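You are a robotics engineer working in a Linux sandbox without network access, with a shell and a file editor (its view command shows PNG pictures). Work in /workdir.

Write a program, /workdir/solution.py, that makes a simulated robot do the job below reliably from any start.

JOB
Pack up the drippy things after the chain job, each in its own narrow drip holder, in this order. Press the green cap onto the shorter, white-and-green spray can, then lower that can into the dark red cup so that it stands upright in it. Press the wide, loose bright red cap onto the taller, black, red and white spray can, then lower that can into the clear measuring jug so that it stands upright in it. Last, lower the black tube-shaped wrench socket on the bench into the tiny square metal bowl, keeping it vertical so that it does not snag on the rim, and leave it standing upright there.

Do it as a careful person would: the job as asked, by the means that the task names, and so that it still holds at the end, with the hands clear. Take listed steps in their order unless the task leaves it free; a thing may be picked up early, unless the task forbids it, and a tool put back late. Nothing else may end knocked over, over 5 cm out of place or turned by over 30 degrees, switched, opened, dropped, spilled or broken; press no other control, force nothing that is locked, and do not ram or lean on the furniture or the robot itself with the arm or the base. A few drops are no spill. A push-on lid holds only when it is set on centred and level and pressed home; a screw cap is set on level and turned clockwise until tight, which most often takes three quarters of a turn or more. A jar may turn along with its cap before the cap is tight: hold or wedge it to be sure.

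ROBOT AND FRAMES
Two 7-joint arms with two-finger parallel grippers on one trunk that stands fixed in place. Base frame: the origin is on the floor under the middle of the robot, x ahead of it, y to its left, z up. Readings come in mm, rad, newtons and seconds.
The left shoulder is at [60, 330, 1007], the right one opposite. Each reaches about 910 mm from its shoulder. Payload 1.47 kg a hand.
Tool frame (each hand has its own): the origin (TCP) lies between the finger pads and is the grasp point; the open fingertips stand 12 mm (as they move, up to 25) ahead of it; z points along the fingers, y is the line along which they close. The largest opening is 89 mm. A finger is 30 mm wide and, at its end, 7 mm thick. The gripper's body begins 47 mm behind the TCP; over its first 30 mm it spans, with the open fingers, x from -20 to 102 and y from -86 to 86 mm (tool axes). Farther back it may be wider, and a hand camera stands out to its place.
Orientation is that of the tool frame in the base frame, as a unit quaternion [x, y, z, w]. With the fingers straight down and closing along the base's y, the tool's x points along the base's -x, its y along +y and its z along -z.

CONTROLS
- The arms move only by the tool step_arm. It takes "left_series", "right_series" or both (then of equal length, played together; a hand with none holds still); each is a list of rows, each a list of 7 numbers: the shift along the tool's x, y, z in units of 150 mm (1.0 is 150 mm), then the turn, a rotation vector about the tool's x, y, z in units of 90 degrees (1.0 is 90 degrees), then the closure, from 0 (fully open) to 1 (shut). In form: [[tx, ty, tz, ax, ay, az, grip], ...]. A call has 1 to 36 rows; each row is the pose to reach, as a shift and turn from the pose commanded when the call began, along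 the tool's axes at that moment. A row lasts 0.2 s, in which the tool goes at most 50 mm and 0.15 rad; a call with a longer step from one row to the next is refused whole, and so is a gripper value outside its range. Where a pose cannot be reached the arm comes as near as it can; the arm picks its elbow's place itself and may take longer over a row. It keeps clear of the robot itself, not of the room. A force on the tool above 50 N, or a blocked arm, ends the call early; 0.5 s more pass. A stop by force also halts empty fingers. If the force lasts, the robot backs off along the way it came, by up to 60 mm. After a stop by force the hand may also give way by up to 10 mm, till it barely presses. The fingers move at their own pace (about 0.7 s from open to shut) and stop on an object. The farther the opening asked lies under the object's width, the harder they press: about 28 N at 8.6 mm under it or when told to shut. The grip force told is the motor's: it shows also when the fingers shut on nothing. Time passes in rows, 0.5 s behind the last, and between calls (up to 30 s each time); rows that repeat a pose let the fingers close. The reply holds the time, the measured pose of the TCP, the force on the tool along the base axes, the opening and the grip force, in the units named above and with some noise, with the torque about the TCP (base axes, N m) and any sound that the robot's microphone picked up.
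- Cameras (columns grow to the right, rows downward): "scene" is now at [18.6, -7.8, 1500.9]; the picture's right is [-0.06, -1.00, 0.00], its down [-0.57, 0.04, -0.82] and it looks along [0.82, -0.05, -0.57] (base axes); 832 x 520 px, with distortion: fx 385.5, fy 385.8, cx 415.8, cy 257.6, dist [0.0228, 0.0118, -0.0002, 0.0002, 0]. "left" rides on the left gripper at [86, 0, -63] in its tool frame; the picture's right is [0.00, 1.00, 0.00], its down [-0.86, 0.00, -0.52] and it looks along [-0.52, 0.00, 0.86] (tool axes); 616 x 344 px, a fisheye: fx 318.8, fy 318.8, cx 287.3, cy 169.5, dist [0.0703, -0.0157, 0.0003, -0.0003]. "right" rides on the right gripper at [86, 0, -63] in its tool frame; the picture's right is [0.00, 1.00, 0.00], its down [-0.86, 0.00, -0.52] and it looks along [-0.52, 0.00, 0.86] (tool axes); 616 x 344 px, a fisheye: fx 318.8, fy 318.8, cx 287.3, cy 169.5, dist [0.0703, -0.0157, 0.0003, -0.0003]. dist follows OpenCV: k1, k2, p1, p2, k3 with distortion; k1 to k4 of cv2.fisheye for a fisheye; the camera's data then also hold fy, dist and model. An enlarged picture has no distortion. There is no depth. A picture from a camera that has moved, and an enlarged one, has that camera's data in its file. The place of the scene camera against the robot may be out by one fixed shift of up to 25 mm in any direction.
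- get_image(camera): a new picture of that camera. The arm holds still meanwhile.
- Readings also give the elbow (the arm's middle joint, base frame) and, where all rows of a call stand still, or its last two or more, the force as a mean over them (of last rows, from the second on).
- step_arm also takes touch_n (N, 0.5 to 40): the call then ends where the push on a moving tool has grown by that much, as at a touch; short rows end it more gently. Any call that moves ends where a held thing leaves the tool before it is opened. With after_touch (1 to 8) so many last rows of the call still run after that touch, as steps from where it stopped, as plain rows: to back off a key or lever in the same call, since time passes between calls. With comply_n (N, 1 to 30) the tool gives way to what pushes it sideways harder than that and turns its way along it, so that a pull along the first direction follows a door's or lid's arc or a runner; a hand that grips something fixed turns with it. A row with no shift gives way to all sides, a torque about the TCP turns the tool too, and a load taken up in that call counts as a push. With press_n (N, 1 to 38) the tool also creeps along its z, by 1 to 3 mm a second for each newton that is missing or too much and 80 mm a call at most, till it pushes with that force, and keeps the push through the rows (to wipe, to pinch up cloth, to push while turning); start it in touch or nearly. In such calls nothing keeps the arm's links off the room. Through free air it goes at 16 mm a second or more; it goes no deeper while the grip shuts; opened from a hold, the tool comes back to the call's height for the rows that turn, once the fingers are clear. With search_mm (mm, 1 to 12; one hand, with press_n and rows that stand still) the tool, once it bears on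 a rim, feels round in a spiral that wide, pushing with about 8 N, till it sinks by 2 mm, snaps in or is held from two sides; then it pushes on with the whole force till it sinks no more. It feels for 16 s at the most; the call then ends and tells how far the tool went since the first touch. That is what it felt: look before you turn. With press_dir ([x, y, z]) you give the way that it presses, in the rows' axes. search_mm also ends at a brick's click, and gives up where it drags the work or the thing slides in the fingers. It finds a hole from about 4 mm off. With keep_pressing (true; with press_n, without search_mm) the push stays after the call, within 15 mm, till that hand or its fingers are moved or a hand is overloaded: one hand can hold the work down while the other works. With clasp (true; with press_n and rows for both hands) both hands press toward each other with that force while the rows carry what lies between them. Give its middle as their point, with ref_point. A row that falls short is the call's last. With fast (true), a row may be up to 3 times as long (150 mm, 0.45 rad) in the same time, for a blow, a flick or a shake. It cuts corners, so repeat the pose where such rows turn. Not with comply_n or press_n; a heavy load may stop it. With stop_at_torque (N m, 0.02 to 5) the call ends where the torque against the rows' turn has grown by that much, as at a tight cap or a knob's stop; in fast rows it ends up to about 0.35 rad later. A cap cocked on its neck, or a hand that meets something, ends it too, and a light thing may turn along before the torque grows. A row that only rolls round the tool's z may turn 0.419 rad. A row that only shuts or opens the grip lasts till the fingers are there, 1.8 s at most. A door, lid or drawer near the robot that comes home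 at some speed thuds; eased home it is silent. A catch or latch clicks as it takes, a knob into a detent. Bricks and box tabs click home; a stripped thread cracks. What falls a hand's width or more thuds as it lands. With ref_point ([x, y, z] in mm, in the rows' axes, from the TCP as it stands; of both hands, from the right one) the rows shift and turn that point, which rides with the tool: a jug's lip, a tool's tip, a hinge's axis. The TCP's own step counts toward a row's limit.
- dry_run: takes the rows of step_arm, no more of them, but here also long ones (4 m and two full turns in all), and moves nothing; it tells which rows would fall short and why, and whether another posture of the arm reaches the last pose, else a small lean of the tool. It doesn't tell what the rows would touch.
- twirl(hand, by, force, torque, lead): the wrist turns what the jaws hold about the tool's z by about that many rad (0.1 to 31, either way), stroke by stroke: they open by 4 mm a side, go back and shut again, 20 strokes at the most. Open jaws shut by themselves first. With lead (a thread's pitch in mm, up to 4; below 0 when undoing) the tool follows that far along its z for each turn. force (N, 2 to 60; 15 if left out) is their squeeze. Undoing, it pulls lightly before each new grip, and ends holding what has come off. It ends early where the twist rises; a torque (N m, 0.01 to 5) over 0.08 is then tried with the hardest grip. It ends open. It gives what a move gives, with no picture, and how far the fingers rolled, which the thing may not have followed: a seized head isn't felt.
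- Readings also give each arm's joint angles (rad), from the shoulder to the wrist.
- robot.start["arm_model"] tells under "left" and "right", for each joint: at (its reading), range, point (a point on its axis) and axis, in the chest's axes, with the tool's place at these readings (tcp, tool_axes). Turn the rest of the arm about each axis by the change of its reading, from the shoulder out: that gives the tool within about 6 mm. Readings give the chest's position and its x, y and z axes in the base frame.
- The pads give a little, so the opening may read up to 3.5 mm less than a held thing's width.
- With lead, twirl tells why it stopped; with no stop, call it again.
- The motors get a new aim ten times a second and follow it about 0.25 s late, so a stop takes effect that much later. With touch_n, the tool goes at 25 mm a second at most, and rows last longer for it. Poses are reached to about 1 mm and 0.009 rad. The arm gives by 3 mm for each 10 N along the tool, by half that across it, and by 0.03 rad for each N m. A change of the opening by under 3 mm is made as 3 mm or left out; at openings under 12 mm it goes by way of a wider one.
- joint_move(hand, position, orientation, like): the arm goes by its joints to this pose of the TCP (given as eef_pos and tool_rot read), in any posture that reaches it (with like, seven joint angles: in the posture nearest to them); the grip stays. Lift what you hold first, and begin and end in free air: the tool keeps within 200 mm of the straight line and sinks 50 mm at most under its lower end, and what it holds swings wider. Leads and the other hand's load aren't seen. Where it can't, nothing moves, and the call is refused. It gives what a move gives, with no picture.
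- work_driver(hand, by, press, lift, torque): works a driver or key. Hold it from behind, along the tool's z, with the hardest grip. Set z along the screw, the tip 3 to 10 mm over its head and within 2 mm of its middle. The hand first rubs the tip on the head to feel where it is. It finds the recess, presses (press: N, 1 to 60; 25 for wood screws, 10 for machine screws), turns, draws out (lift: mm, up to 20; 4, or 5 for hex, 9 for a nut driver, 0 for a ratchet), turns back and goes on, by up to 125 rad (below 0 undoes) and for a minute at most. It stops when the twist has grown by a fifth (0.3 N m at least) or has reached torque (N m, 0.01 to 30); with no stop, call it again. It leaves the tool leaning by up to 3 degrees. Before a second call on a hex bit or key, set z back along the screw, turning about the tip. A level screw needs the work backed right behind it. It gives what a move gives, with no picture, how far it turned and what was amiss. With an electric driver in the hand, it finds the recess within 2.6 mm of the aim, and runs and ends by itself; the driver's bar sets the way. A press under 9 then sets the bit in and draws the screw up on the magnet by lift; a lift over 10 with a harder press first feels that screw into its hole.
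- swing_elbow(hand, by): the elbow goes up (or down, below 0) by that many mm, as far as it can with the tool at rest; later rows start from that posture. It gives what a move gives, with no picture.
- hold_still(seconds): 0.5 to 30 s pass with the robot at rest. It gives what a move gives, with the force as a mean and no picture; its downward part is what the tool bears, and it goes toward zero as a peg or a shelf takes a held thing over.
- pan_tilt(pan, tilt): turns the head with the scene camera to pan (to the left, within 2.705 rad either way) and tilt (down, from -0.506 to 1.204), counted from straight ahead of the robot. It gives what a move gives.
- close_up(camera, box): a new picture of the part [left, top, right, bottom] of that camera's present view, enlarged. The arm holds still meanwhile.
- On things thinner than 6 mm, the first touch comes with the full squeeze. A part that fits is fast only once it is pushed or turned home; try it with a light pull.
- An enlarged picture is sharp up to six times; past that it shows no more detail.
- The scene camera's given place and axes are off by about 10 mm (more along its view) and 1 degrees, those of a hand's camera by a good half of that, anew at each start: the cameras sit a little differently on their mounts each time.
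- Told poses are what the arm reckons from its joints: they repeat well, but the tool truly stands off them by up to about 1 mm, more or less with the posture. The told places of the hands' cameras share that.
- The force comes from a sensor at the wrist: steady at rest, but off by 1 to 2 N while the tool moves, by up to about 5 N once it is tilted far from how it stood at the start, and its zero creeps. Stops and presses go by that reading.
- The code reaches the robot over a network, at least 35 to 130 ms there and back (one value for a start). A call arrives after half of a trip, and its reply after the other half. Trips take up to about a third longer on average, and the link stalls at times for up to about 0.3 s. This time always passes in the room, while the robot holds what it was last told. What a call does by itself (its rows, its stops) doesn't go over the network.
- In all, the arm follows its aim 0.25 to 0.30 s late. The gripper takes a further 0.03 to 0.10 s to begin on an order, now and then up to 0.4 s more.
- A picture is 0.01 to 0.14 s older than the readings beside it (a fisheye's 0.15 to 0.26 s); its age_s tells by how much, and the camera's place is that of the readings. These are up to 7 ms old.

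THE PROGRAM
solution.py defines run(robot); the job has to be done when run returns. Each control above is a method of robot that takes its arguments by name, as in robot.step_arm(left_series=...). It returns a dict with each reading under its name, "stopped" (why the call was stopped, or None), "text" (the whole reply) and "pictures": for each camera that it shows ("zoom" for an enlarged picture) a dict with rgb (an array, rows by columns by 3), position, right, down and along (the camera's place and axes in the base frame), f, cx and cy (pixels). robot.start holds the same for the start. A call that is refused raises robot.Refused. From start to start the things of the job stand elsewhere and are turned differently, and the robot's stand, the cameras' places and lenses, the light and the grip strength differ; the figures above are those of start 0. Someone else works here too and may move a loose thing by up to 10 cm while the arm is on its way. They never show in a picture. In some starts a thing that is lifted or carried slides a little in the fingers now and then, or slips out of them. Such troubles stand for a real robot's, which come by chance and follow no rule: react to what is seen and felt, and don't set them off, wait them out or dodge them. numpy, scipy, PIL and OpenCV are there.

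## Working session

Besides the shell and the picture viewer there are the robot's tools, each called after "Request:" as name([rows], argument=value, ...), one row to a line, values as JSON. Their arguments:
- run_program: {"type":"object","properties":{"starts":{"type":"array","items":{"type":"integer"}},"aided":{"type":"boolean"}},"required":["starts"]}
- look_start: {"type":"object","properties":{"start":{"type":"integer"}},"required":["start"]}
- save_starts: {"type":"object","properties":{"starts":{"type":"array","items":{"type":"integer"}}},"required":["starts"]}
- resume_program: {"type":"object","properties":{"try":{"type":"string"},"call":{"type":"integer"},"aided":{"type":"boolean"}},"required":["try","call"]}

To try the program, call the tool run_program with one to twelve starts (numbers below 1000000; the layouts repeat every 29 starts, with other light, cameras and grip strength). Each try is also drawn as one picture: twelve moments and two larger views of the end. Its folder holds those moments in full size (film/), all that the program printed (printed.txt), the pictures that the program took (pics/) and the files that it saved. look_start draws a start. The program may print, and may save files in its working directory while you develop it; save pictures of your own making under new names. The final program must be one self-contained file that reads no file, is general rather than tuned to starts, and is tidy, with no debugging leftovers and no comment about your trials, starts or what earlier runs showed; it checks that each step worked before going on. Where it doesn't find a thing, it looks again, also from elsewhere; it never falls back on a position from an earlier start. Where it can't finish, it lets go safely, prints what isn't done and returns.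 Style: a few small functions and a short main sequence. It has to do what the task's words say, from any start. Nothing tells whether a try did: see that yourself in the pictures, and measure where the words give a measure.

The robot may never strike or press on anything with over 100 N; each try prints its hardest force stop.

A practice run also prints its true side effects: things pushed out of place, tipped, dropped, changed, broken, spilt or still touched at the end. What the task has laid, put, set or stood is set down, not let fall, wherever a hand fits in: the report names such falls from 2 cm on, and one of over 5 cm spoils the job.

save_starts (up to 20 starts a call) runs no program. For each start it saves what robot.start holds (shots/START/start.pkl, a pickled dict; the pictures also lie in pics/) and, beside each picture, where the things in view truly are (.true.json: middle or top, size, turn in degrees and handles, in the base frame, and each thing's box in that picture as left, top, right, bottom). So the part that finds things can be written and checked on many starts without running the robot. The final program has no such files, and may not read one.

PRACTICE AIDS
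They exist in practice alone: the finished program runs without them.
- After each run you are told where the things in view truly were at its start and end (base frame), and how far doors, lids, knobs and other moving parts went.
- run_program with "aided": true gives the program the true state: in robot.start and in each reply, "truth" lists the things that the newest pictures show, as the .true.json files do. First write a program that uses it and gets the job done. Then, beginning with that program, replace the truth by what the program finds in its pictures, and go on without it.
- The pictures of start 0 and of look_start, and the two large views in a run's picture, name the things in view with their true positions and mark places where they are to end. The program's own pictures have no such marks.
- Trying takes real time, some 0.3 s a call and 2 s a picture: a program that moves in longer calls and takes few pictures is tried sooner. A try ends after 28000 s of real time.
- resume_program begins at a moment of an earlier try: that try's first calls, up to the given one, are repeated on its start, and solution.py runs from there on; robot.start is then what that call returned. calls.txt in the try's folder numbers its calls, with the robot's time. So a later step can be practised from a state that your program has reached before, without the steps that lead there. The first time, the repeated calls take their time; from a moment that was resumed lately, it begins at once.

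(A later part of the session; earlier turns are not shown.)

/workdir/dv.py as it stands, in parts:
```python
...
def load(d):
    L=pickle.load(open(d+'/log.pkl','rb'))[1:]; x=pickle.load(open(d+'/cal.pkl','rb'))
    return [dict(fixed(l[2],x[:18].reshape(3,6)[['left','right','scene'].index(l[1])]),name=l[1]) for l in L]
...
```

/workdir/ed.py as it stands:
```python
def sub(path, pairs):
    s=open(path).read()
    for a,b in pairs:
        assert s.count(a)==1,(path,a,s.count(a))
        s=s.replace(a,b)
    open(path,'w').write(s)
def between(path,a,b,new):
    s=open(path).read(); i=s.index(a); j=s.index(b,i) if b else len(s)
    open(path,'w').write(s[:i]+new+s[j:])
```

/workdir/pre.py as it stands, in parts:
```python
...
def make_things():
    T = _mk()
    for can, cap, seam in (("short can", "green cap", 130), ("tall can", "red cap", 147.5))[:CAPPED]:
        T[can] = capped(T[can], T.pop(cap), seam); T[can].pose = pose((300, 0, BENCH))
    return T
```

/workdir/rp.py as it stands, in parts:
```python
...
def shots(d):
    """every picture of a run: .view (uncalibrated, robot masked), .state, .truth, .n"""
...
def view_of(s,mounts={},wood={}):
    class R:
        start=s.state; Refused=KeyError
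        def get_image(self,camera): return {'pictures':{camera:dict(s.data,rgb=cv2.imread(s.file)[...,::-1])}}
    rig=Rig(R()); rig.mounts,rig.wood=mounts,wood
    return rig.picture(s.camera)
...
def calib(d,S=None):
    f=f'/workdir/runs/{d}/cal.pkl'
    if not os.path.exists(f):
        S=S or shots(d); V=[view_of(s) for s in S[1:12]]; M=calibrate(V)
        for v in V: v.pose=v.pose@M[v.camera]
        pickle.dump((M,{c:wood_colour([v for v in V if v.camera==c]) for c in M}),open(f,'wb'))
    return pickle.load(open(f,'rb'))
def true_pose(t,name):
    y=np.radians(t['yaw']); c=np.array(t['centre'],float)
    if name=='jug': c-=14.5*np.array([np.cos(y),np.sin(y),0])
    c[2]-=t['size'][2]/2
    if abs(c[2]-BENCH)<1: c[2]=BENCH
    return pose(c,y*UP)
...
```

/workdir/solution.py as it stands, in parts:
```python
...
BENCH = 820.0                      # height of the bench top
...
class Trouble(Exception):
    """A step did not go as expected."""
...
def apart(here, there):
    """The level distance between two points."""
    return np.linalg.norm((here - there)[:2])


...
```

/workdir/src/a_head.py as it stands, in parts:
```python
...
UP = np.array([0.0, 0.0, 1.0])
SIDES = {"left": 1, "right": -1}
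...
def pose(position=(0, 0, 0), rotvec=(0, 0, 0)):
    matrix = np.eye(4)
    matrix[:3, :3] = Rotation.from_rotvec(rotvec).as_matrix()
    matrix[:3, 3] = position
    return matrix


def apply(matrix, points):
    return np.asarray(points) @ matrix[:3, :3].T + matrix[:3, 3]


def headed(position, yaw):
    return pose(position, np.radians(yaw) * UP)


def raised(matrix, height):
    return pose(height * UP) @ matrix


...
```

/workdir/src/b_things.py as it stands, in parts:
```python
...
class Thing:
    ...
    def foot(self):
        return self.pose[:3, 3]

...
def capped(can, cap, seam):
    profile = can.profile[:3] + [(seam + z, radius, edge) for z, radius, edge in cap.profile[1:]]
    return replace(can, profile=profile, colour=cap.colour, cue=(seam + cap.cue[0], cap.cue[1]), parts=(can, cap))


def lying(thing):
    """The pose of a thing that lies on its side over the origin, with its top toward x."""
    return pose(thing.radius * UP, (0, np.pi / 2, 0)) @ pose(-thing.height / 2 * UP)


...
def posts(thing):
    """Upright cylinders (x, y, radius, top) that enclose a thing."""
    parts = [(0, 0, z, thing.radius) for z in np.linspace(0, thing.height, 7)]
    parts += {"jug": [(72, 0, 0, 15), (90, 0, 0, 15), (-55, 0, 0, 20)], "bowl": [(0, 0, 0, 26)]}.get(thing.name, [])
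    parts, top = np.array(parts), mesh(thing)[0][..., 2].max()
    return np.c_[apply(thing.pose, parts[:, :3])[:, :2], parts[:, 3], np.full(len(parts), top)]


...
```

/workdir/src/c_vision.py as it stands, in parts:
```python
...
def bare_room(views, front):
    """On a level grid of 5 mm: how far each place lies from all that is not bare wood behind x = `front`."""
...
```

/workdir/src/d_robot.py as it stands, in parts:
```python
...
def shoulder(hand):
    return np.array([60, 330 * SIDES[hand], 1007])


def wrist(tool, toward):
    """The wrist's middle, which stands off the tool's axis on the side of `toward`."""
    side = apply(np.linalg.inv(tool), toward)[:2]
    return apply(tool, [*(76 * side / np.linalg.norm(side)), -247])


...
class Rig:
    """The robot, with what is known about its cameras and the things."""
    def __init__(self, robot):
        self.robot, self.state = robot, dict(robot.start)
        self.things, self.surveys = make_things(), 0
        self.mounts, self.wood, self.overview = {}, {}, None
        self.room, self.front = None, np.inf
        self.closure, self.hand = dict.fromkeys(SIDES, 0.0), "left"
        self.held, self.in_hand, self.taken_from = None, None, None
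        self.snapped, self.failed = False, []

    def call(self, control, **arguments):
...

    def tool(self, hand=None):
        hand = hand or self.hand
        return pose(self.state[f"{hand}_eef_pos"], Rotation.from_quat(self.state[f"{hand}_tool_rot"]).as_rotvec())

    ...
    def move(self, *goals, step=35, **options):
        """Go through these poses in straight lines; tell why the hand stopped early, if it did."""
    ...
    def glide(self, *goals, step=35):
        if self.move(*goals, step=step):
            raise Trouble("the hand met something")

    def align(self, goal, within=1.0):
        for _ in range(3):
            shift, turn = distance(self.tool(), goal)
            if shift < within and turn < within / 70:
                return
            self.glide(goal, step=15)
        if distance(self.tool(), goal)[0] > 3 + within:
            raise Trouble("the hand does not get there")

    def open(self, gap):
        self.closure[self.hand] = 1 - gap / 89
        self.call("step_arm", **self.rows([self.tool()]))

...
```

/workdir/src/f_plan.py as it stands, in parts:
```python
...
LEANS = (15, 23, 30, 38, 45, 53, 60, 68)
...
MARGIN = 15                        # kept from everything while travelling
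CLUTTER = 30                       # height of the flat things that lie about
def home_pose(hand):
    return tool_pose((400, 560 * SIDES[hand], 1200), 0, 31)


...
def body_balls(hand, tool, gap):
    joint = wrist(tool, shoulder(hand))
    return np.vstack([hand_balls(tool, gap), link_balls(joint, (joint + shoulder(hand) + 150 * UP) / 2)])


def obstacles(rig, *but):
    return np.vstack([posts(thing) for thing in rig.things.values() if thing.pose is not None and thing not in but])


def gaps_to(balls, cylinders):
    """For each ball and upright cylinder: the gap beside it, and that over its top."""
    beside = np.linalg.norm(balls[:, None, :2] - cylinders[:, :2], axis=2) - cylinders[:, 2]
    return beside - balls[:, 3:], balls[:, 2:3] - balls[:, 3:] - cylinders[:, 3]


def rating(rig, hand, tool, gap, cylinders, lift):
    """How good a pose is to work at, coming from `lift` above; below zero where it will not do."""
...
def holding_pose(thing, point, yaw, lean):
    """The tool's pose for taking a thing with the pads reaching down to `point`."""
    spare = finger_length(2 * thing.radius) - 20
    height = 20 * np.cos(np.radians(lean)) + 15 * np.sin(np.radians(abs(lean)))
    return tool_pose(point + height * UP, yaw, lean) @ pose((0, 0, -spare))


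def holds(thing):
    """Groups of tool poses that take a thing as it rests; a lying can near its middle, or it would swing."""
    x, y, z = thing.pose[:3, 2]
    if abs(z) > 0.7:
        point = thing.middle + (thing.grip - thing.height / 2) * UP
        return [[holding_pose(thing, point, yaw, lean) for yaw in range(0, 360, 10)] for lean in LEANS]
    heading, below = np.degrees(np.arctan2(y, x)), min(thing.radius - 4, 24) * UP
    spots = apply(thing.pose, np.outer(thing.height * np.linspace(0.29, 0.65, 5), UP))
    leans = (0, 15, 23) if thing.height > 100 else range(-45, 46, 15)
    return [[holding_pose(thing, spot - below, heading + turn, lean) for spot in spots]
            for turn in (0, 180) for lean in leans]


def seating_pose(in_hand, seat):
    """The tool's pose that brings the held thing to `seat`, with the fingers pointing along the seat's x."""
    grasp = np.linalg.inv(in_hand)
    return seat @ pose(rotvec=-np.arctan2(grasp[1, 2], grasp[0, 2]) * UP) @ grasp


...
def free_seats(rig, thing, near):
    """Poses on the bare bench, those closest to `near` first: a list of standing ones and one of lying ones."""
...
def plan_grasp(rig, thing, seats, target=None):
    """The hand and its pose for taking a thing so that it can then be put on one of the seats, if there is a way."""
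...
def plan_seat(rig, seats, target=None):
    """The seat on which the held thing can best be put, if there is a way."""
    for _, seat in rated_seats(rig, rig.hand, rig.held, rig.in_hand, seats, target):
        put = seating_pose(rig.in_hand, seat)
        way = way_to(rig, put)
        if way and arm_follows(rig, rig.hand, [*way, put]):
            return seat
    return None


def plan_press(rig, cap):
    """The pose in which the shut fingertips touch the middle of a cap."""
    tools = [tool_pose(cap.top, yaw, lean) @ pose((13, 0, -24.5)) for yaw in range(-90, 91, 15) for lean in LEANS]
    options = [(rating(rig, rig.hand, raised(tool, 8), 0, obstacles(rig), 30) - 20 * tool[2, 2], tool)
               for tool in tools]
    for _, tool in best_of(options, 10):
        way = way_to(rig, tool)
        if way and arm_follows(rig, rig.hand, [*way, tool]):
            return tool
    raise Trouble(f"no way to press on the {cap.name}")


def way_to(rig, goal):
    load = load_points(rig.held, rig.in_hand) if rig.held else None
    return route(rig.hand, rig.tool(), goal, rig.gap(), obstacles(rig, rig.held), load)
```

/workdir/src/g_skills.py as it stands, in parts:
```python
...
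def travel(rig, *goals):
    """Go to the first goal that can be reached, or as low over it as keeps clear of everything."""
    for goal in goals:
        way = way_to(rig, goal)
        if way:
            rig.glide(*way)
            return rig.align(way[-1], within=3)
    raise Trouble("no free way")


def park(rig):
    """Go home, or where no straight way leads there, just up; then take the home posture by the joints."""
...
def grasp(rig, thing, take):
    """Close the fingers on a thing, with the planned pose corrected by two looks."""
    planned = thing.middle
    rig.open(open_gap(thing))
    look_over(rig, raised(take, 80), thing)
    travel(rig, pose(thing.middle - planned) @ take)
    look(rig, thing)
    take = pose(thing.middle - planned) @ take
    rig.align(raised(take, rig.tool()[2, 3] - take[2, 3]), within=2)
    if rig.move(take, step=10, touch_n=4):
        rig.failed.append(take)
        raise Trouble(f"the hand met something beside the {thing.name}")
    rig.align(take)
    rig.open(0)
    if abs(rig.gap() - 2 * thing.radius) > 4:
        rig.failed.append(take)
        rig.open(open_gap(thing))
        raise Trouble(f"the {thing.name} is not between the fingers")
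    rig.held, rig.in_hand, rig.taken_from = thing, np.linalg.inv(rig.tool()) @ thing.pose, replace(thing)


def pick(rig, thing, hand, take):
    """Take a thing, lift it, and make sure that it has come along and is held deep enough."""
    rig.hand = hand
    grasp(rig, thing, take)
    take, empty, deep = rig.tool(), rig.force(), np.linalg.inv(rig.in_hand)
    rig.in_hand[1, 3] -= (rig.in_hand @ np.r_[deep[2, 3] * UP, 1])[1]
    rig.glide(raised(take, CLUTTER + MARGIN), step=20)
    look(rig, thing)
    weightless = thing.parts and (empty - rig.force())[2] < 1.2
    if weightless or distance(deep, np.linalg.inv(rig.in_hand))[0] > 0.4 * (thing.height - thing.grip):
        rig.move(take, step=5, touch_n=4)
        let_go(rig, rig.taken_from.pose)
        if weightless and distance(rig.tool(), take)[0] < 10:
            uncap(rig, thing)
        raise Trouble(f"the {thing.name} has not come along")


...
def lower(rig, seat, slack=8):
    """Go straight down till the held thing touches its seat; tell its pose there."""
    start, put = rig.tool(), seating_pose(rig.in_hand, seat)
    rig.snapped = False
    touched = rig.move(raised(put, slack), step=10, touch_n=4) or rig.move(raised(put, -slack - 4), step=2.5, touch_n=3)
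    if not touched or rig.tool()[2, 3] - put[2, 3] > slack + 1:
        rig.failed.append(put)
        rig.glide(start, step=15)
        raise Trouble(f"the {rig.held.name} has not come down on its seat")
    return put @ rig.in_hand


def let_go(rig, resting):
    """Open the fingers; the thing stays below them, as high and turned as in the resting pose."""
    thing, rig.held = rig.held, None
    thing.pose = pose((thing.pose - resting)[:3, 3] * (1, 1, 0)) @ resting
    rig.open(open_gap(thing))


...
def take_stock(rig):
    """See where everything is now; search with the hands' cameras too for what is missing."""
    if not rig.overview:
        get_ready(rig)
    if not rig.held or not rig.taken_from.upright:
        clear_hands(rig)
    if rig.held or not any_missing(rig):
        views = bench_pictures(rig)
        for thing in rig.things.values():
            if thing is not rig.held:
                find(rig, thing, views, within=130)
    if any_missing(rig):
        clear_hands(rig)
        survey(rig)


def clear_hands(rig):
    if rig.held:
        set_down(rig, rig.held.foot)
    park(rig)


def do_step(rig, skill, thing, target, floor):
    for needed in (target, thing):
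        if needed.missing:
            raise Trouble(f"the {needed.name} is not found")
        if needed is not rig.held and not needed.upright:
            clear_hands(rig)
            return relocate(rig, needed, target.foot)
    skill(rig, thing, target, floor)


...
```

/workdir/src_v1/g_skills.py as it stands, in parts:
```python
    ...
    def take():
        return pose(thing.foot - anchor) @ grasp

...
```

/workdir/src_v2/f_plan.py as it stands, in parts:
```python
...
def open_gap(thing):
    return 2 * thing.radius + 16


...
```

```bash
cd /workdir && python3 - <<'EOF'
from ed import *
sub('src/f_plan.py',[("    joint = wrist(tool, shoulder(hand))\n","    joint = wrist(tool, shoulder(hand) - 400 * UP)\n")])
between('src/f_plan.py','def holds(thing):','def seating_pose','''def holds(thing):
    """Groups of tool poses that take a thing as it rests."""
    x, y, z = thing.pose[:3, 2]
    if abs(z) > 0.7:
        point = thing.middle + (thing.grip - thing.height / 2) * UP
        return [[holding_pose(thing, point, yaw, lean) for yaw in range(0, 360, 10)] for lean in LEANS]
    heading, below = np.degrees(np.arctan2(y, x)), min(thing.radius - 4, 24) * UP
    middle, end = thing.height * np.linspace(0.3, 0.65, 4), [max(0.65 * thing.height, thing.height - 26)]
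    grips = [(middle, turn, lean) for turn in (0, 180) for lean in (0, 15, 23)]
    grips += [(end, turn, sign * lean) for turn, sign in ((0, -1), (180, 1)) for lean in LEANS[1:7]]
    return [[holding_pose(thing, apply(thing.pose, spot * UP) - below, heading + turn, lean) for spot in spots]
            for spots, turn, lean in grips]


''')
EOF
cat > t22.py <<'EOF'
from rp import *
import collections
def arm_follows(*a): return True
rng=np.random.default_rng(1); C=collections.Counter(); fails=[]
for d in sorted(glob.glob('/workdir/runs/019*')+glob.glob('/workdir/runs/015*')):
    d=d.split('/')[-1]; f=f'/workdir/runs/{d}/room.pkl'
    if not os.path.exists(f):
        S=shots(d); M,W=calib(d,S); V=[view_of(s,M,W) for s in S[1:12]]; tr=S[11].truth
        P={k:true_pose(tr[k],k) for k in tr}; T=make_things(); front=min(P[k][0,3]-T[k].radius for k in P)
        pickle.dump((P,bare_room(V,front),front,S[12].state),open(f,'wb'))
    P,room,front,state=pickle.load(open(f,'rb'))
    for name,cap,seam,holder in (("short can","green cap",130,'cup'),("tall can","red cap",147.5,'jug')):
      for rep in range(int(sys.argv[1])):
        class R: start=dict(state)
        rig=Rig(R()); rig.room=room; T=rig.things
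        for h in SIDES:
            rig.state[h+'_eef_pos']=home_pose(h)[:3,3]; rig.state[h+'_tool_rot']=Rotation.from_matrix(home_pose(h)[:3,:3]).as_quat()
        for k in T: T[k].pose,T[k].missing=P[k],False
        T['short can']=capped(T['short can'],T.pop('green cap'),130)
        if name=='tall can': T[name]=capped(T[name],T.pop(cap),seam); T['short can'].pose=raised(T['cup'].pose,4)
        th=T[name]; a,b=th.foot.copy(),T[holder].foot
        while True:
            m=a+(b-a)*rng.uniform()+np.r_[rng.normal(0,70,2),0]; yaw=rng.uniform(-180,180)
            th.pose=headed(m,yaw)@lying(th)
            if front+30<m[0]<790 and gaps_to(np.c_[posts(th)[:,:2],np.zeros(7),np.full(7,32)],obstacles(rig,th))[0].min()>1: break
        r='none'
        for kind,seats in zip(('stand','lay'),free_seats(rig,th,b)):
            p=plan_grasp(rig,th,seats)
            if p: r=kind; break
        C[r]+=1
        if r=='none': fails.append((d[4:],name[0],m[:2].round(),round(yaw),gaps_to(np.c_[posts(th)[:,:2],np.zeros(7),np.full(7,32)],obstacles(rig,th))[0].min().round(),
            sum(rating(rig,h,t,open_gap(th),obstacles(rig,th),70)>-np.inf for h in SIDES for g in holds(th) for t in g),[len(s) for s in free_seats(rig,th,b)]))
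print(C)
for f in fails[:25]: print(*f)
EOF
time python3 t22.py 2
```

```text
Traceback (most recent call last):
  File "<string>", line 468, in call
AttributeError: 'R' object has no attribute 'dry_run'

During handling of the above exception, another exception occurred:

Traceback (most recent call last):
  File "/workdir/t22.py", line 28, in <module>
    p=plan_grasp(rig,th,seats)
  File "<string>", line 853, in plan_grasp
  File "<string>", line 772, in arm_follows
  File "<string>", line 469, in call
AttributeError: 'R' object has no attribute 'Refused'

real	0m4.691s
user	0m4.503s
sys	0m0.200s
```

```bash
cd /workdir && sed -i 's/^def arm_follows(\*a): return True/import rp; rp.arm_follows=lambda *a: True/' t22.py && time python3 t22.py 2
```

```text
Counter({'stand': 82, 'lay': 12, 'none': 2})
start23 t [ 674. -119.] -70 8.0 0 [806, 74]
start27 s [778. 221.] -108 26.0 0 [754, 96]
real	5m13.939s
user	5m13.580s
sys	0m0.268s
```

```bash
cd /workdir && python3 - <<'EOF'
from ed import *
sub('src/d_robot.py',[
("        self.snapped, self.failed = False, []\n","        self.snapped, self.aim, self.failed = False, pose(), []\n"),
('''    def tool(self, hand=None):''','''    def balk(self, reason):
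        """Give up the pose that the hand is working toward, and shun it from now on."""
        self.failed.append(self.aim)
        raise Trouble(reason)

    def tool(self, hand=None):'''),
('raise Trouble("the hand met something")','self.balk("the hand met something")'),
('raise Trouble("the hand does not get there")','self.balk("the hand does not get there")'),
])
sub('src/f_plan.py',[
('''        put = seating_pose(rig.in_hand, seat)
        way = way_to(rig, put)
        if way and arm_follows(rig, rig.hand, [*way, put]):
            return seat
''','''        if take_aim(rig, seating_pose(rig.in_hand, seat)):
            return seat
'''),
('''        way = way_to(rig, tool)
        if way and arm_follows(rig, rig.hand, [*way, tool]):
            return tool
''','''        if take_aim(rig, tool):
            return tool
'''),
('''def way_to(rig, goal):''','''def take_aim(rig, goal):
    """Make this the pose to work toward; tell whether the hand can get there."""
    rig.aim, way = goal, way_to(rig, goal)
    return way and arm_follows(rig, rig.hand, [*way, goal])


def way_to(rig, goal):'''),
])
sub('src/g_skills.py',[
('''    raise Trouble("no free way")''','''    rig.balk("no free way")'''),
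('''    planned = thing.middle
''','''    planned, rig.aim = thing.middle, take
'''),
('''        rig.failed.append(take)
        raise Trouble(f"the hand met something beside the {thing.name}")''','''        rig.balk(f"the hand met something beside the {thing.name}")'''),
('''        rig.failed.append(take)
        rig.open(open_gap(thing))
        raise Trouble(f"the {thing.name} is not between''','''        rig.open(open_gap(thing))
        rig.balk(f"the {thing.name} is not between'''),
('''        rig.failed.append(put)
        rig.glide(start, step=15)
        raise Trouble(f"the {rig.held.name} has not come down''','''        rig.glide(start, step=15)
        rig.balk(f"the {rig.held.name} has not come down'''),
('''    """Take a thing, lift it, and make sure that it has come along and is held deep enough."""''',
 '''    """Take a thing, lift it till it hangs free, and make sure that it has come along and is held deep enough."""'''),
("    rig.glide(raised(take, CLUTTER + MARGIN), step=20)\n","    rig.glide(raised(take, 22 + 2 * apart(take[:3, 3], thing.middle)), step=20)\n"),
('''    try:
        clear_hands(rig)
    except Trouble as trouble:
        print(trouble)
    for _''','''    for way_out in (clear_hands, leave_here):
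        try:
            way_out(rig)
        except Trouble as trouble:
            print(trouble)
    for _'''),
('''def do_step(''','''def leave_here(rig):
    """The last way to free the hand: straight down till the held thing bears on something."""
    if rig.held:
        rig.move(raised(rig.tool(), BENCH - rig.tool()[2, 3]), step=5, touch_n=4)
        let_go(rig, rig.held.pose)
        park(rig)


def do_step('''),
])
EOF
./build.sh; (echo 'SEED=0; DROP={"short can":40,"tall can":36}'; cat harness.py) >> solution.py; python3 -m py_compile solution.py
cat > hs.sh <<'EOF'
#!/bin/bash
for d in /workdir/runs/$1*; do echo == $(basename $d) $(tail -1 $d/log.txt); grep -E "HARNESS|TROUBLE|(plan|seat) ($2)|NOPLAN|NOSEAT|MISSING| dry |Error" $d/log.txt | cut -c1-120 | grep -vE "9(6[89]|7[0-9])\.[0-9]\] .* lean|99[23]\.[0-9]\] .* lean|82[34].0\] up" | uniq -f1 | head -${3:-16}; done
EOF
```

```text
1238 solution.py
```

Request:
run_program(starts=[1,5,22,6,0,4], aided=true)

```text
start 1: the program ran to its end; ended at 582 s after 434 calls; force stops 0; side effects: none; picture: runs/023_start1/film.png
truly, at the start (base frame, mm): chain lube can middle [528.0, 186.0, 901.0], turned 47.0 degrees; dark red parts cup middle [790.0, 124.0, 843.0], turned 39.0 degrees; spray can middle [601.0, -278.0, 909.0], turned 154.0 degrees; measuring jug middle [634.0, -129.0, 892.0], turned -21.0 degrees; extra-large impact socket middle [632.0, 246.0, 840.0], turned 60.0 degrees; float bowl middle [681.0, 25.0, 832.0], turned -115.0 degrees
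truly, at the end (base frame, mm): chain lube can middle [791.0, 124.0, 905.0], turned 125.0 degrees; dark red parts cup middle [790.0, 124.0, 843.0], turned 38.0 degrees; spray can middle [620.0, -124.0, 913.0], turned -168.0 degrees; measuring jug middle [634.0, -129.0, 892.0], turned -21.0 degrees; extra-large impact socket middle [701.0, 6.0, 844.0], turned 33.0 degrees; float bowl middle [701.0, 6.0, 832.0], turned -134.0 degrees
truly, parts that move: left workbench drawer slides from 0 (shut) to 545 (open) mm: 0 at the start, 0 to 0 on the way, 0 at the end; right workbench drawer slides from 0 (shut) to 545 (open) mm: 0 at the start, 0 to 0 on the way, 0 at the end
the short can has left the fingers
the tall can has left the fingers

start 5: the program ran to its end; ended at 1332 s after 781 calls; force stops 0; side effects: none; picture: runs/023_start5/film.png
truly, at the start (base frame, mm): chain lube can middle [649.0, 153.0, 901.0], turned -177.0 degrees; dark red parts cup middle [688.0, 43.0, 843.0], turned 101.0 degrees; spray can middle [643.0, -524.0, 909.0], turned -127.0 degrees; measuring jug middle [574.0, -123.0, 892.0], turned -90.0 degrees; extra-large impact socket middle [574.0, 152.0, 840.0], turned -63.0 degrees; float bowl middle [620.0, 230.0, 832.0], turned 132.0 degrees
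truly, at the end (base frame, mm): chain lube can middle [720.0, -276.0, 868.0], turned 106.0 degrees; dark red parts cup middle [688.0, 43.0, 843.0], turned 101.0 degrees; spray can middle [643.0, -524.0, 909.0], turned -127.0 degrees; measuring jug middle [574.0, -123.0, 892.0], turned -90.0 degrees; extra-large impact socket middle [574.0, 152.0, 840.0], turned -63.0 degrees; float bowl middle [620.0, 230.0, 832.0], turned 132.0 degrees; lid middle [588.0, -380.0, 846.0], turned -1.0 degrees
truly, parts that move: right workbench drawer slides from 0 (shut) to 545 (open) mm: 0 at the start, 0 to 0 on the way, 0 at the end; left workbench drawer slides from 0 (shut) to 545 (open) mm: 0 at the start, 0 to 0 on the way, 0 at the end
the short can has left the fingers
the short can has not come along
the short can is not found
the short can is not found
the short can is not found
the short can is not found
the short can is not found
the short can is not found
the short can is not found
the short can is not found
the short can is not found
the short can is not found
the short can is not found
the short can is not found
the short can is not found
the short can is not found
the short can is not found
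the short can is not found
the short can is not found
the short can is not found
not done: short can to cup
not done: red cap to tall can
not done: tall can to jug
not done: socket to bowl

start 22: the program ran to its end; ended at 830 s after 639 calls; force stops 0; side effects: none; picture: runs/023_start22/film.png
truly, at the start (base frame, mm): chain lube can middle [611.0, 383.0, 901.0], turned 173.0 degrees; dark red parts cup middle [882.0, 85.0, 843.0], turned 177.0 degrees; spray can middle [649.0, -529.0, 909.0], turned -21.0 degrees; measuring jug middle [566.0, -176.0, 892.0], turned -105.0 degrees; extra-large impact socket middle [720.0, -27.0, 840.0], turned 78.0 degrees; float bowl middle [650.0, 81.0, 832.0], turned 87.0 degrees
truly, at the end (base frame, mm): chain lube can middle [888.0, 86.0, 905.0], turned -39.0 degrees; dark red parts cup middle [886.0, 87.0, 843.0], turned 177.0 degrees; spray can middle [554.0, -142.0, 913.0], turned 10.0 degrees; measuring jug middle [551.0, -156.0, 892.0], turned -97.0 degrees; extra-large impact socket middle [650.0, 80.0, 844.0], turned 86.0 degrees; float bowl middle [650.0, 81.0, 832.0], turned 87.0 degrees
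truly, parts that move: left workbench drawer slides from 0 (shut) to 545 (open) mm: 0 at the start, 0 to 0 on the way, 0 at the end; right workbench drawer slides from 0 (shut) to 545 (open) mm: 0 at the start, 0 to 0 on the way, 0 at the end; degreaser spray trigger turns from 0 (shut) to 20 (open) degrees: -0 at the start, -0 to -0 on the way, -0 at the end
the short can has left the fingers
the hand does not get there
the short can has to be taken anew
the hand does not get there
the short can has to be taken anew
the hand does not get there
the short can has not come down on its seat
the hand does not get there
the short can has to be taken anew
the tall can has left the fingers

start 6: the program ran to its end; ended at 316 s after 272 calls; force stops 0; side effects: none; picture: runs/023_start6/film.png
truly, at the start (base frame, mm): chain lube can middle [701.0, 431.0, 901.0], turned 57.0 degrees; dark red parts cup middle [694.0, 109.0, 843.0], turned -63.0 degrees; spray can middle [676.0, -478.0, 909.0], turned 20.0 degrees; measuring jug middle [608.0, -119.0, 892.0], turned 137.0 degrees; extra-large impact socket middle [664.0, 353.0, 840.0], turned -158.0 degrees; float bowl middle [577.0, 137.0, 832.0], turned 56.0 degrees
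truly, at the end (base frame, mm): chain lube can middle [797.0, 518.0, 854.0], turned -144.0 degrees; dark red parts cup middle [694.0, 109.0, 843.0], turned -63.0 degrees; spray can middle [676.0, -478.0, 909.0], turned 20.0 degrees; measuring jug middle [608.0, -119.0, 892.0], turned 137.0 degrees; extra-large impact socket middle [664.0, 353.0, 840.0], turned -158.0 degrees; float bowl middle [577.0, 137.0, 832.0], turned 56.0 degrees; lid middle [590.0, -370.0, 846.0], turned 0.0 degrees
truly, parts that move: right workbench drawer slides from 0 (shut) to 545 (open) mm: 0 at the start, 0 to 0 on the way, 0 at the end; left workbench drawer slides from 0 (shut) to 545 (open) mm: 0 at the start, 0 to 0 on the way, 0 at the end
the green cap has left the fingers
the short can has left the fingers
no way to take the short can
no way to take the short can
no way to take the short can
no way to take the short can
no way to take the short can
no way to take the short can
no way to take the short can
no way to take the short can
no way to take the short can
no way to take the short can
no way to take the short can
no way to take the short can
no way to take the short can
no way to take the short can
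no way to take the short can
no way to take the short can
no way to take the short can
no way to take the short can
no way to take the short can
not done: short can to cup
not done: red cap to tall can
not done: tall can to jug
not done: socket to bowl

start 0: the program ran to its end; ended at 586 s after 426 calls; force stops 0; side effects: none; picture: runs/023_start0/film.png
truly, at the start (base frame, mm): chain lube can middle [652.0, 153.0, 901.0], turned 60.0 degrees; dark red parts cup middle [795.0, 74.0, 843.0], turned -77.0 degrees; spray can middle [671.0, -512.0, 909.0], turned -25.0 degrees; measuring jug middle [601.0, -143.0, 892.0], turned -105.0 degrees; extra-large impact socket middle [563.0, 190.0, 840.0], turned -53.0 degrees; float bowl middle [651.0, 15.0, 832.0], turned 157.0 degrees
truly, at the end (base frame, mm): chain lube can middle [795.0, 73.0, 905.0], turned 172.0 degrees; dark red parts cup middle [795.0, 74.0, 843.0], turned -76.0 degrees; spray can middle [606.0, -128.0, 913.0], turned 70.0 degrees; measuring jug middle [601.0, -143.0, 892.0], turned -105.0 degrees; extra-large impact socket middle [651.0, 14.0, 844.0], turned -73.0 degrees; float bowl middle [651.0, 15.0, 832.0], turned 157.0 degrees
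truly, parts that move: left workbench drawer slides from 0 (shut) to 545 (open) mm: 0 at the start, 0 to 0 on the way, 0 at the end; right workbench drawer slides from 0 (shut) to 545 (open) mm: 0 at the start, 0 to 0 on the way, 0 at the end
the short can has left the fingers
the tall can has left the fingers

start 4: the program ran to its end; ended at 616 s after 426 calls; force stops 0; side effects: none; picture: runs/023_start4/film.png
truly, at the start (base frame, mm): chain lube can middle [502.0, 111.0, 901.0], turned 133.0 degrees; dark red parts cup middle [841.0, 133.0, 843.0], turned 94.0 degrees; spray can middle [543.0, -230.0, 909.0], turned 0.0 degrees; measuring jug middle [672.0, -154.0, 892.0], turned 88.0 degrees; extra-large impact socket middle [665.0, 208.0, 840.0], turned 108.0 degrees; float bowl middle [525.0, -142.0, 832.0], turned -112.0 degrees
truly, at the end (base frame, mm): chain lube can middle [839.0, 132.0, 905.0], turned 120.0 degrees; dark red parts cup middle [841.0, 133.0, 843.0], turned 94.0 degrees; spray can middle [672.0, -169.0, 913.0], turned -4.0 degrees; measuring jug middle [672.0, -154.0, 892.0], turned 88.0 degrees; extra-large impact socket middle [525.0, -141.0, 844.0], turned 89.0 degrees; float bowl middle [525.0, -142.0, 832.0], turned -112.0 degrees
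truly, parts that move: right workbench drawer slides from 0 (shut) to 545 (open) mm: 0 at the start, 0 to 0 on the way, 0 at the end; left workbench drawer slides from 0 (shut) to 545 (open) mm: 0 at the start, 0 to 0 on the way, 0 at the end
the short can has left the fingers
the tall can has left the fingers
```

```bash
cd /workdir && ./hs.sh 023 "short|tall"
```

```text
== 023_start0 [426] cpu 91
[95] HARNESS drop short can [700.0, 350.0, 820.0] toward 270
[99] TROUBLE the short can has left the fingers
[135] plan short can [696.9, 240.1, 849.9] left lean 0.0 yaw -87.2
[151] seat short can [650.0, 150.0, 820.0] up 1.0 lean 90.4 yaw 20.0
[277] HARNESS drop tall can [650.0, -300.0, 820.0] toward 251
[281] TROUBLE the tall can has left the fingers
[317] plan tall can [601.3, -409.4, 849.7] right lean -0.0 yaw -113.4
[334] seat tall can [600.0, 100.0, 820.0] up 1.0 lean 89.8 yaw 0.0
== 023_start1 [434] cpu 86
[108] HARNESS drop short can [550.0, 50.0, 820.0] toward 48
[112] TROUBLE the short can has left the fingers
[148] plan short can [664.9, 84.7, 849.4] left lean 0.0 yaw 50.9
[164] seat short can [700.0, 200.0, 820.0] up 1.0 lean 90.4 yaw 20.0
[288] HARNESS drop tall can [650.0, -250.0, 820.0] toward 300
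[292] TROUBLE the tall can has left the fingers
[328] plan tall can [684.2, -331.4, 850.1] right lean 0.0 yaw -71.2
[344] seat tall can [550.0, 0.0, 820.0] up 1.0 lean 90.0 yaw -20.0
== 023_start22 [639] cpu 111
[94] HARNESS drop short can [650.0, 300.0, 820.0] toward 76
[98] TROUBLE the short can has left the fingers
[134] plan short can [619.8, 437.8, 849.7] left lean 0.0 yaw 70.5
[150] seat short can [650.0, 200.0, 820.0] up 1.0 lean 90.1 yaw 20.0
[189] TROUBLE the hand does not get there
[193] dry left hand would fall short: ro row 2: the arm is stretched; short by 19.0 mm and 0.07 rad; another posture of 
[194] dry left hand would fall short: ro row 2: the arm is stretched; short by 18.0 mm and 0.035 rad; another posture of
[196] dry left hand would fall short: ro row 2: the arm is stretched; short by 19.0 mm and 0.0 rad; another posture of t
[196] NOSEAT 27
[197] seat short can [650.0, 200.0, 820.0] up 1.0 lean 53.2 yaw -20.0
[205] TROUBLE the short can has to be taken anew
[235] TROUBLE the hand does not get there
[239] dry left hand would fall short: ro row 4: the arm is stretched; short by 4.0 mm and 0.017 rad; another posture of 
[240] dry left hand would fall short: ro row 4: the arm is stretched; short by 12.0 mm and 0.052 rad; another posture of
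[241] dry left hand would fall short: ro row 3: the arm is stretched; short by 12.0 mm and 0.035 rad; another posture of
[242] dry left hand would fall short: ro row 2: the arm is stretched; short by 12.0 mm and 0.035 rad; another posture of
== 023_start4 [426] cpu 109
[110] HARNESS drop short can [550.0, 0.0, 820.0] toward 47
[114] TROUBLE the short can has left the fingers
[150] plan short can [662.3, 69.5, 849.8] left lean 0.0 yaw 36.7
[167] seat short can [700.0, 0.0, 820.0] up 1.0 lean 90.1 yaw -60.0
[276] HARNESS drop tall can [550.0, -50.0, 820.0] toward 82
[280] TROUBLE the tall can has left the fingers
[316] plan tall can [600.8, 49.7, 849.7] right lean 0.0 yaw 66.3
[332] seat tall can [700.0, -350.0, 820.0] up 1.0 lean 90.1 yaw 40.0
== 023_start5 [781] cpu 410
[93] HARNESS drop short can [700.0, -100.0, 820.0] toward 260
[97] TROUBLE the short can has left the fingers
[133] plan short can [656.2, -225.7, 854.2] right lean 45.0 yaw 73.3
[151] TROUBLE the short can has not come along
[158] plan short can [657.1, -225.3, 855.1] right lean 45.0 yaw 73.6
[174] seat short can [650.0, -300.0, 820.0] up 1.0 lean -44.9 yaw 80.3
[187] find short can MISSING ([649.6, -299.2, 820.0], 0.0) [-0.02, -0.01] err [-70.4, -23.2, 33.0] truetilt 79 axis [-0.
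[219] find short can MISSING ([649.6, -299.2, 820.0], 0.0) [-0.02, 0.06, 0.06, 0.06] err [-70.4, -23.2, 33.0] truetilt 7
[219] TROUBLE the short can is not found
[252] find short can MISSING ([649.6, -299.2, 820.0], 0.0) [-0.02, 0.05, 0.05, 0.05] err [-70.4, -23.2, 33.0] truetilt 7
[252] TROUBLE the short can is not found
[285] find short can MISSING ([649.6, -299.2, 820.0], 0.0) [-0.03, 0.05, 0.05, 0.05] err [-70.4, -23.2, 33.0] truetilt 7
[285] TROUBLE the short can is not found
[318] find short can MISSING ([649.6, -299.2, 820.0], 0.0) [-0.01, 0.06, 0.06, 0.06] err [-70.4, -23.2, 33.0] truetilt 7
[318] TROUBLE the short can is not found
[351] find short can MISSING ([649.6, -299.2, 820.0], 0.0) [-0.02, 0.05, 0.05, 0.05] err [-70.4, -23.2, 33.0] truetilt 7
== 023_start6 [272] cpu 62
[51] TROUBLE the green cap has left the fingers
[142] HARNESS drop short can [650.0, 500.0, 820.0] toward 304
[146] TROUBLE the short can has left the fingers
[181] NOPLAN short can 234
[181] NOPLAN short can 10
[181] TROUBLE no way to take the short can
[186] NOPLAN short can 234
[186] NOPLAN short can 10
[186] TROUBLE no way to take the short can
[191] NOPLAN short can 234
[191] NOPLAN short can 10
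[191] TROUBLE no way to take the short can
[196] NOPLAN short can 234
[196] NOPLAN short can 10
[196] TROUBLE no way to take the short can
[201] NOPLAN short can 234
```

```bash
cd /workdir && cat > jq.py <<'EOF'
import sys,pickle,numpy as np
st,rec=pickle.load(open(f'runs/{sys.argv[1]}/rec.pkl','rb')); h=sys.argv[2]
for i,(n,k,o) in enumerate(rec,1):
    if int(sys.argv[3])<=i<=int(sys.argv[4]) and (n=='joint_move' or n=='step_arm' and len(k.get(h+'_series',[]))>2): print(i,np.round(o[h+'_eef_pos']).astype(int).tolist(),np.round(o[h+'_joint angles'],1).tolist(),np.round(o[h+'_elbow']).astype(int).tolist(),'SHORT' if 'short by' in o['text'] else '')
EOF
python3 jq.py 023_start22 left 160 189; grep -E "plan short|seat short|TROUBLE|step_arm" runs/023_start22/log.txt | sed -n '/\[165\]/,$p' | grep -v "out of reach" | head -22 | cut -c1-120; python3 jq.py 019_start22 left 74 104;  python3 jq.py 019_start21 left 74 98
```

```text
160 [399, 560, 1200] [-0.5, -0.5, -0.2, 2.0, 0.2, 1.2, -0.7] [-35, 291, 1287] 
166 [585, 212, 1050] [-0.2, -0.2, 0.5, 2.5, 0.5, -0.0, -0.4] [40, 299, 1302] 
170 [650, 201, 1031] [-1.8, -0.1, 2.0, 2.3, -0.0, -0.1, 0.1] [115, 303, 1298] 
174 [650, 200, 969] [-2.5, -0.2, 2.6, 2.4, -0.1, -0.3, 0.2] [150, 289, 1288] 
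182 [695, 153, 1029] [-2.2, -0.6, 1.9, 1.7, -1.6, -0.7, 1.9] [207, 200, 1231] 
186 [791, 117, 1028] [-2.7, -1.1, 1.9, 0.5, -1.7, -1.0, 2.7] [329, 261, 1114] SHORT
187 [792, 118, 1028] [-2.7, -1.1, 1.9, 0.5, -1.6, -1.0, 2.7] [329, 261, 1114] SHORT
188 [792, 118, 1028] [-2.7, -1.1, 1.9, 0.5, -1.6, -1.0, 2.7] [329, 261, 1114] SHORT
189 [792, 117, 1027] [-2.7, -1.1, 1.8, 0.5, -1.6, -1.0, 2.7] [328, 258, 1114] SHORT
79 [543, 373, 1049] [-0.4, -0.4, 0.4, 2.7, 0.5, -0.0, -0.2] [-5, 276, 1292] 
83 [607, 384, 1031] [-0.7, -0.2, 0.7, 2.5, 0.4, -0.1, -0.2] [73, 296, 1302] 
87 [608, 383, 970] [-1.0, 0.0, 1.1, 2.5, 0.7, -0.4, -0.5] [119, 336, 1299] 
89 [606, 383, 1015] [-0.7, -0.1, 0.7, 2.5, 0.5, -0.2, -0.3] [82, 302, 1303] 
94 [649, 264, 1026] [-1.2, -0.0, 1.3, 2.4, 0.1, -0.1, -0.0] [112, 323, 1300] SHORT
95 [698, 153, 1027] [0.5, 0.2, -0.2, 2.0, 1.0, 0.0, -0.9] [163, 279, 1281] 
100 [881, 85, 1029] [0.5, 1.0, -0.4, 0.9, 0.7, 0.4, -0.4] [305, 222, 1137] 
79 [497, 177, 1047] [0.8, -0.5, -0.2, 2.7, 1.0, -0.3, -0.9] [8, 393, 1293] 
83 [568, 150, 1030] [1.2, -0.2, -0.7, 2.6, 0.5, -0.4, -0.5] [85, 354, 1303] 
87 [569, 151, 969] [1.4, 0.1, -1.2, 2.6, -0.2, -0.6, 0.2] [115, 284, 1296] 
89 [568, 151, 1014] [1.4, -0.2, -0.9, 2.6, 0.4, -0.4, -0.4] [99, 356, 1301] 
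94 [699, 144, 1028] [2.8, -0.3, -2.4, 2.1, 0.5, -0.3, -0.6] [190, 337, 1274] 
98 [813, 102, 1026] [3.1, -1.2, -1.6, 0.8, 1.4, -0.8, -2.6] [338, 299, 1110] SHORT
```

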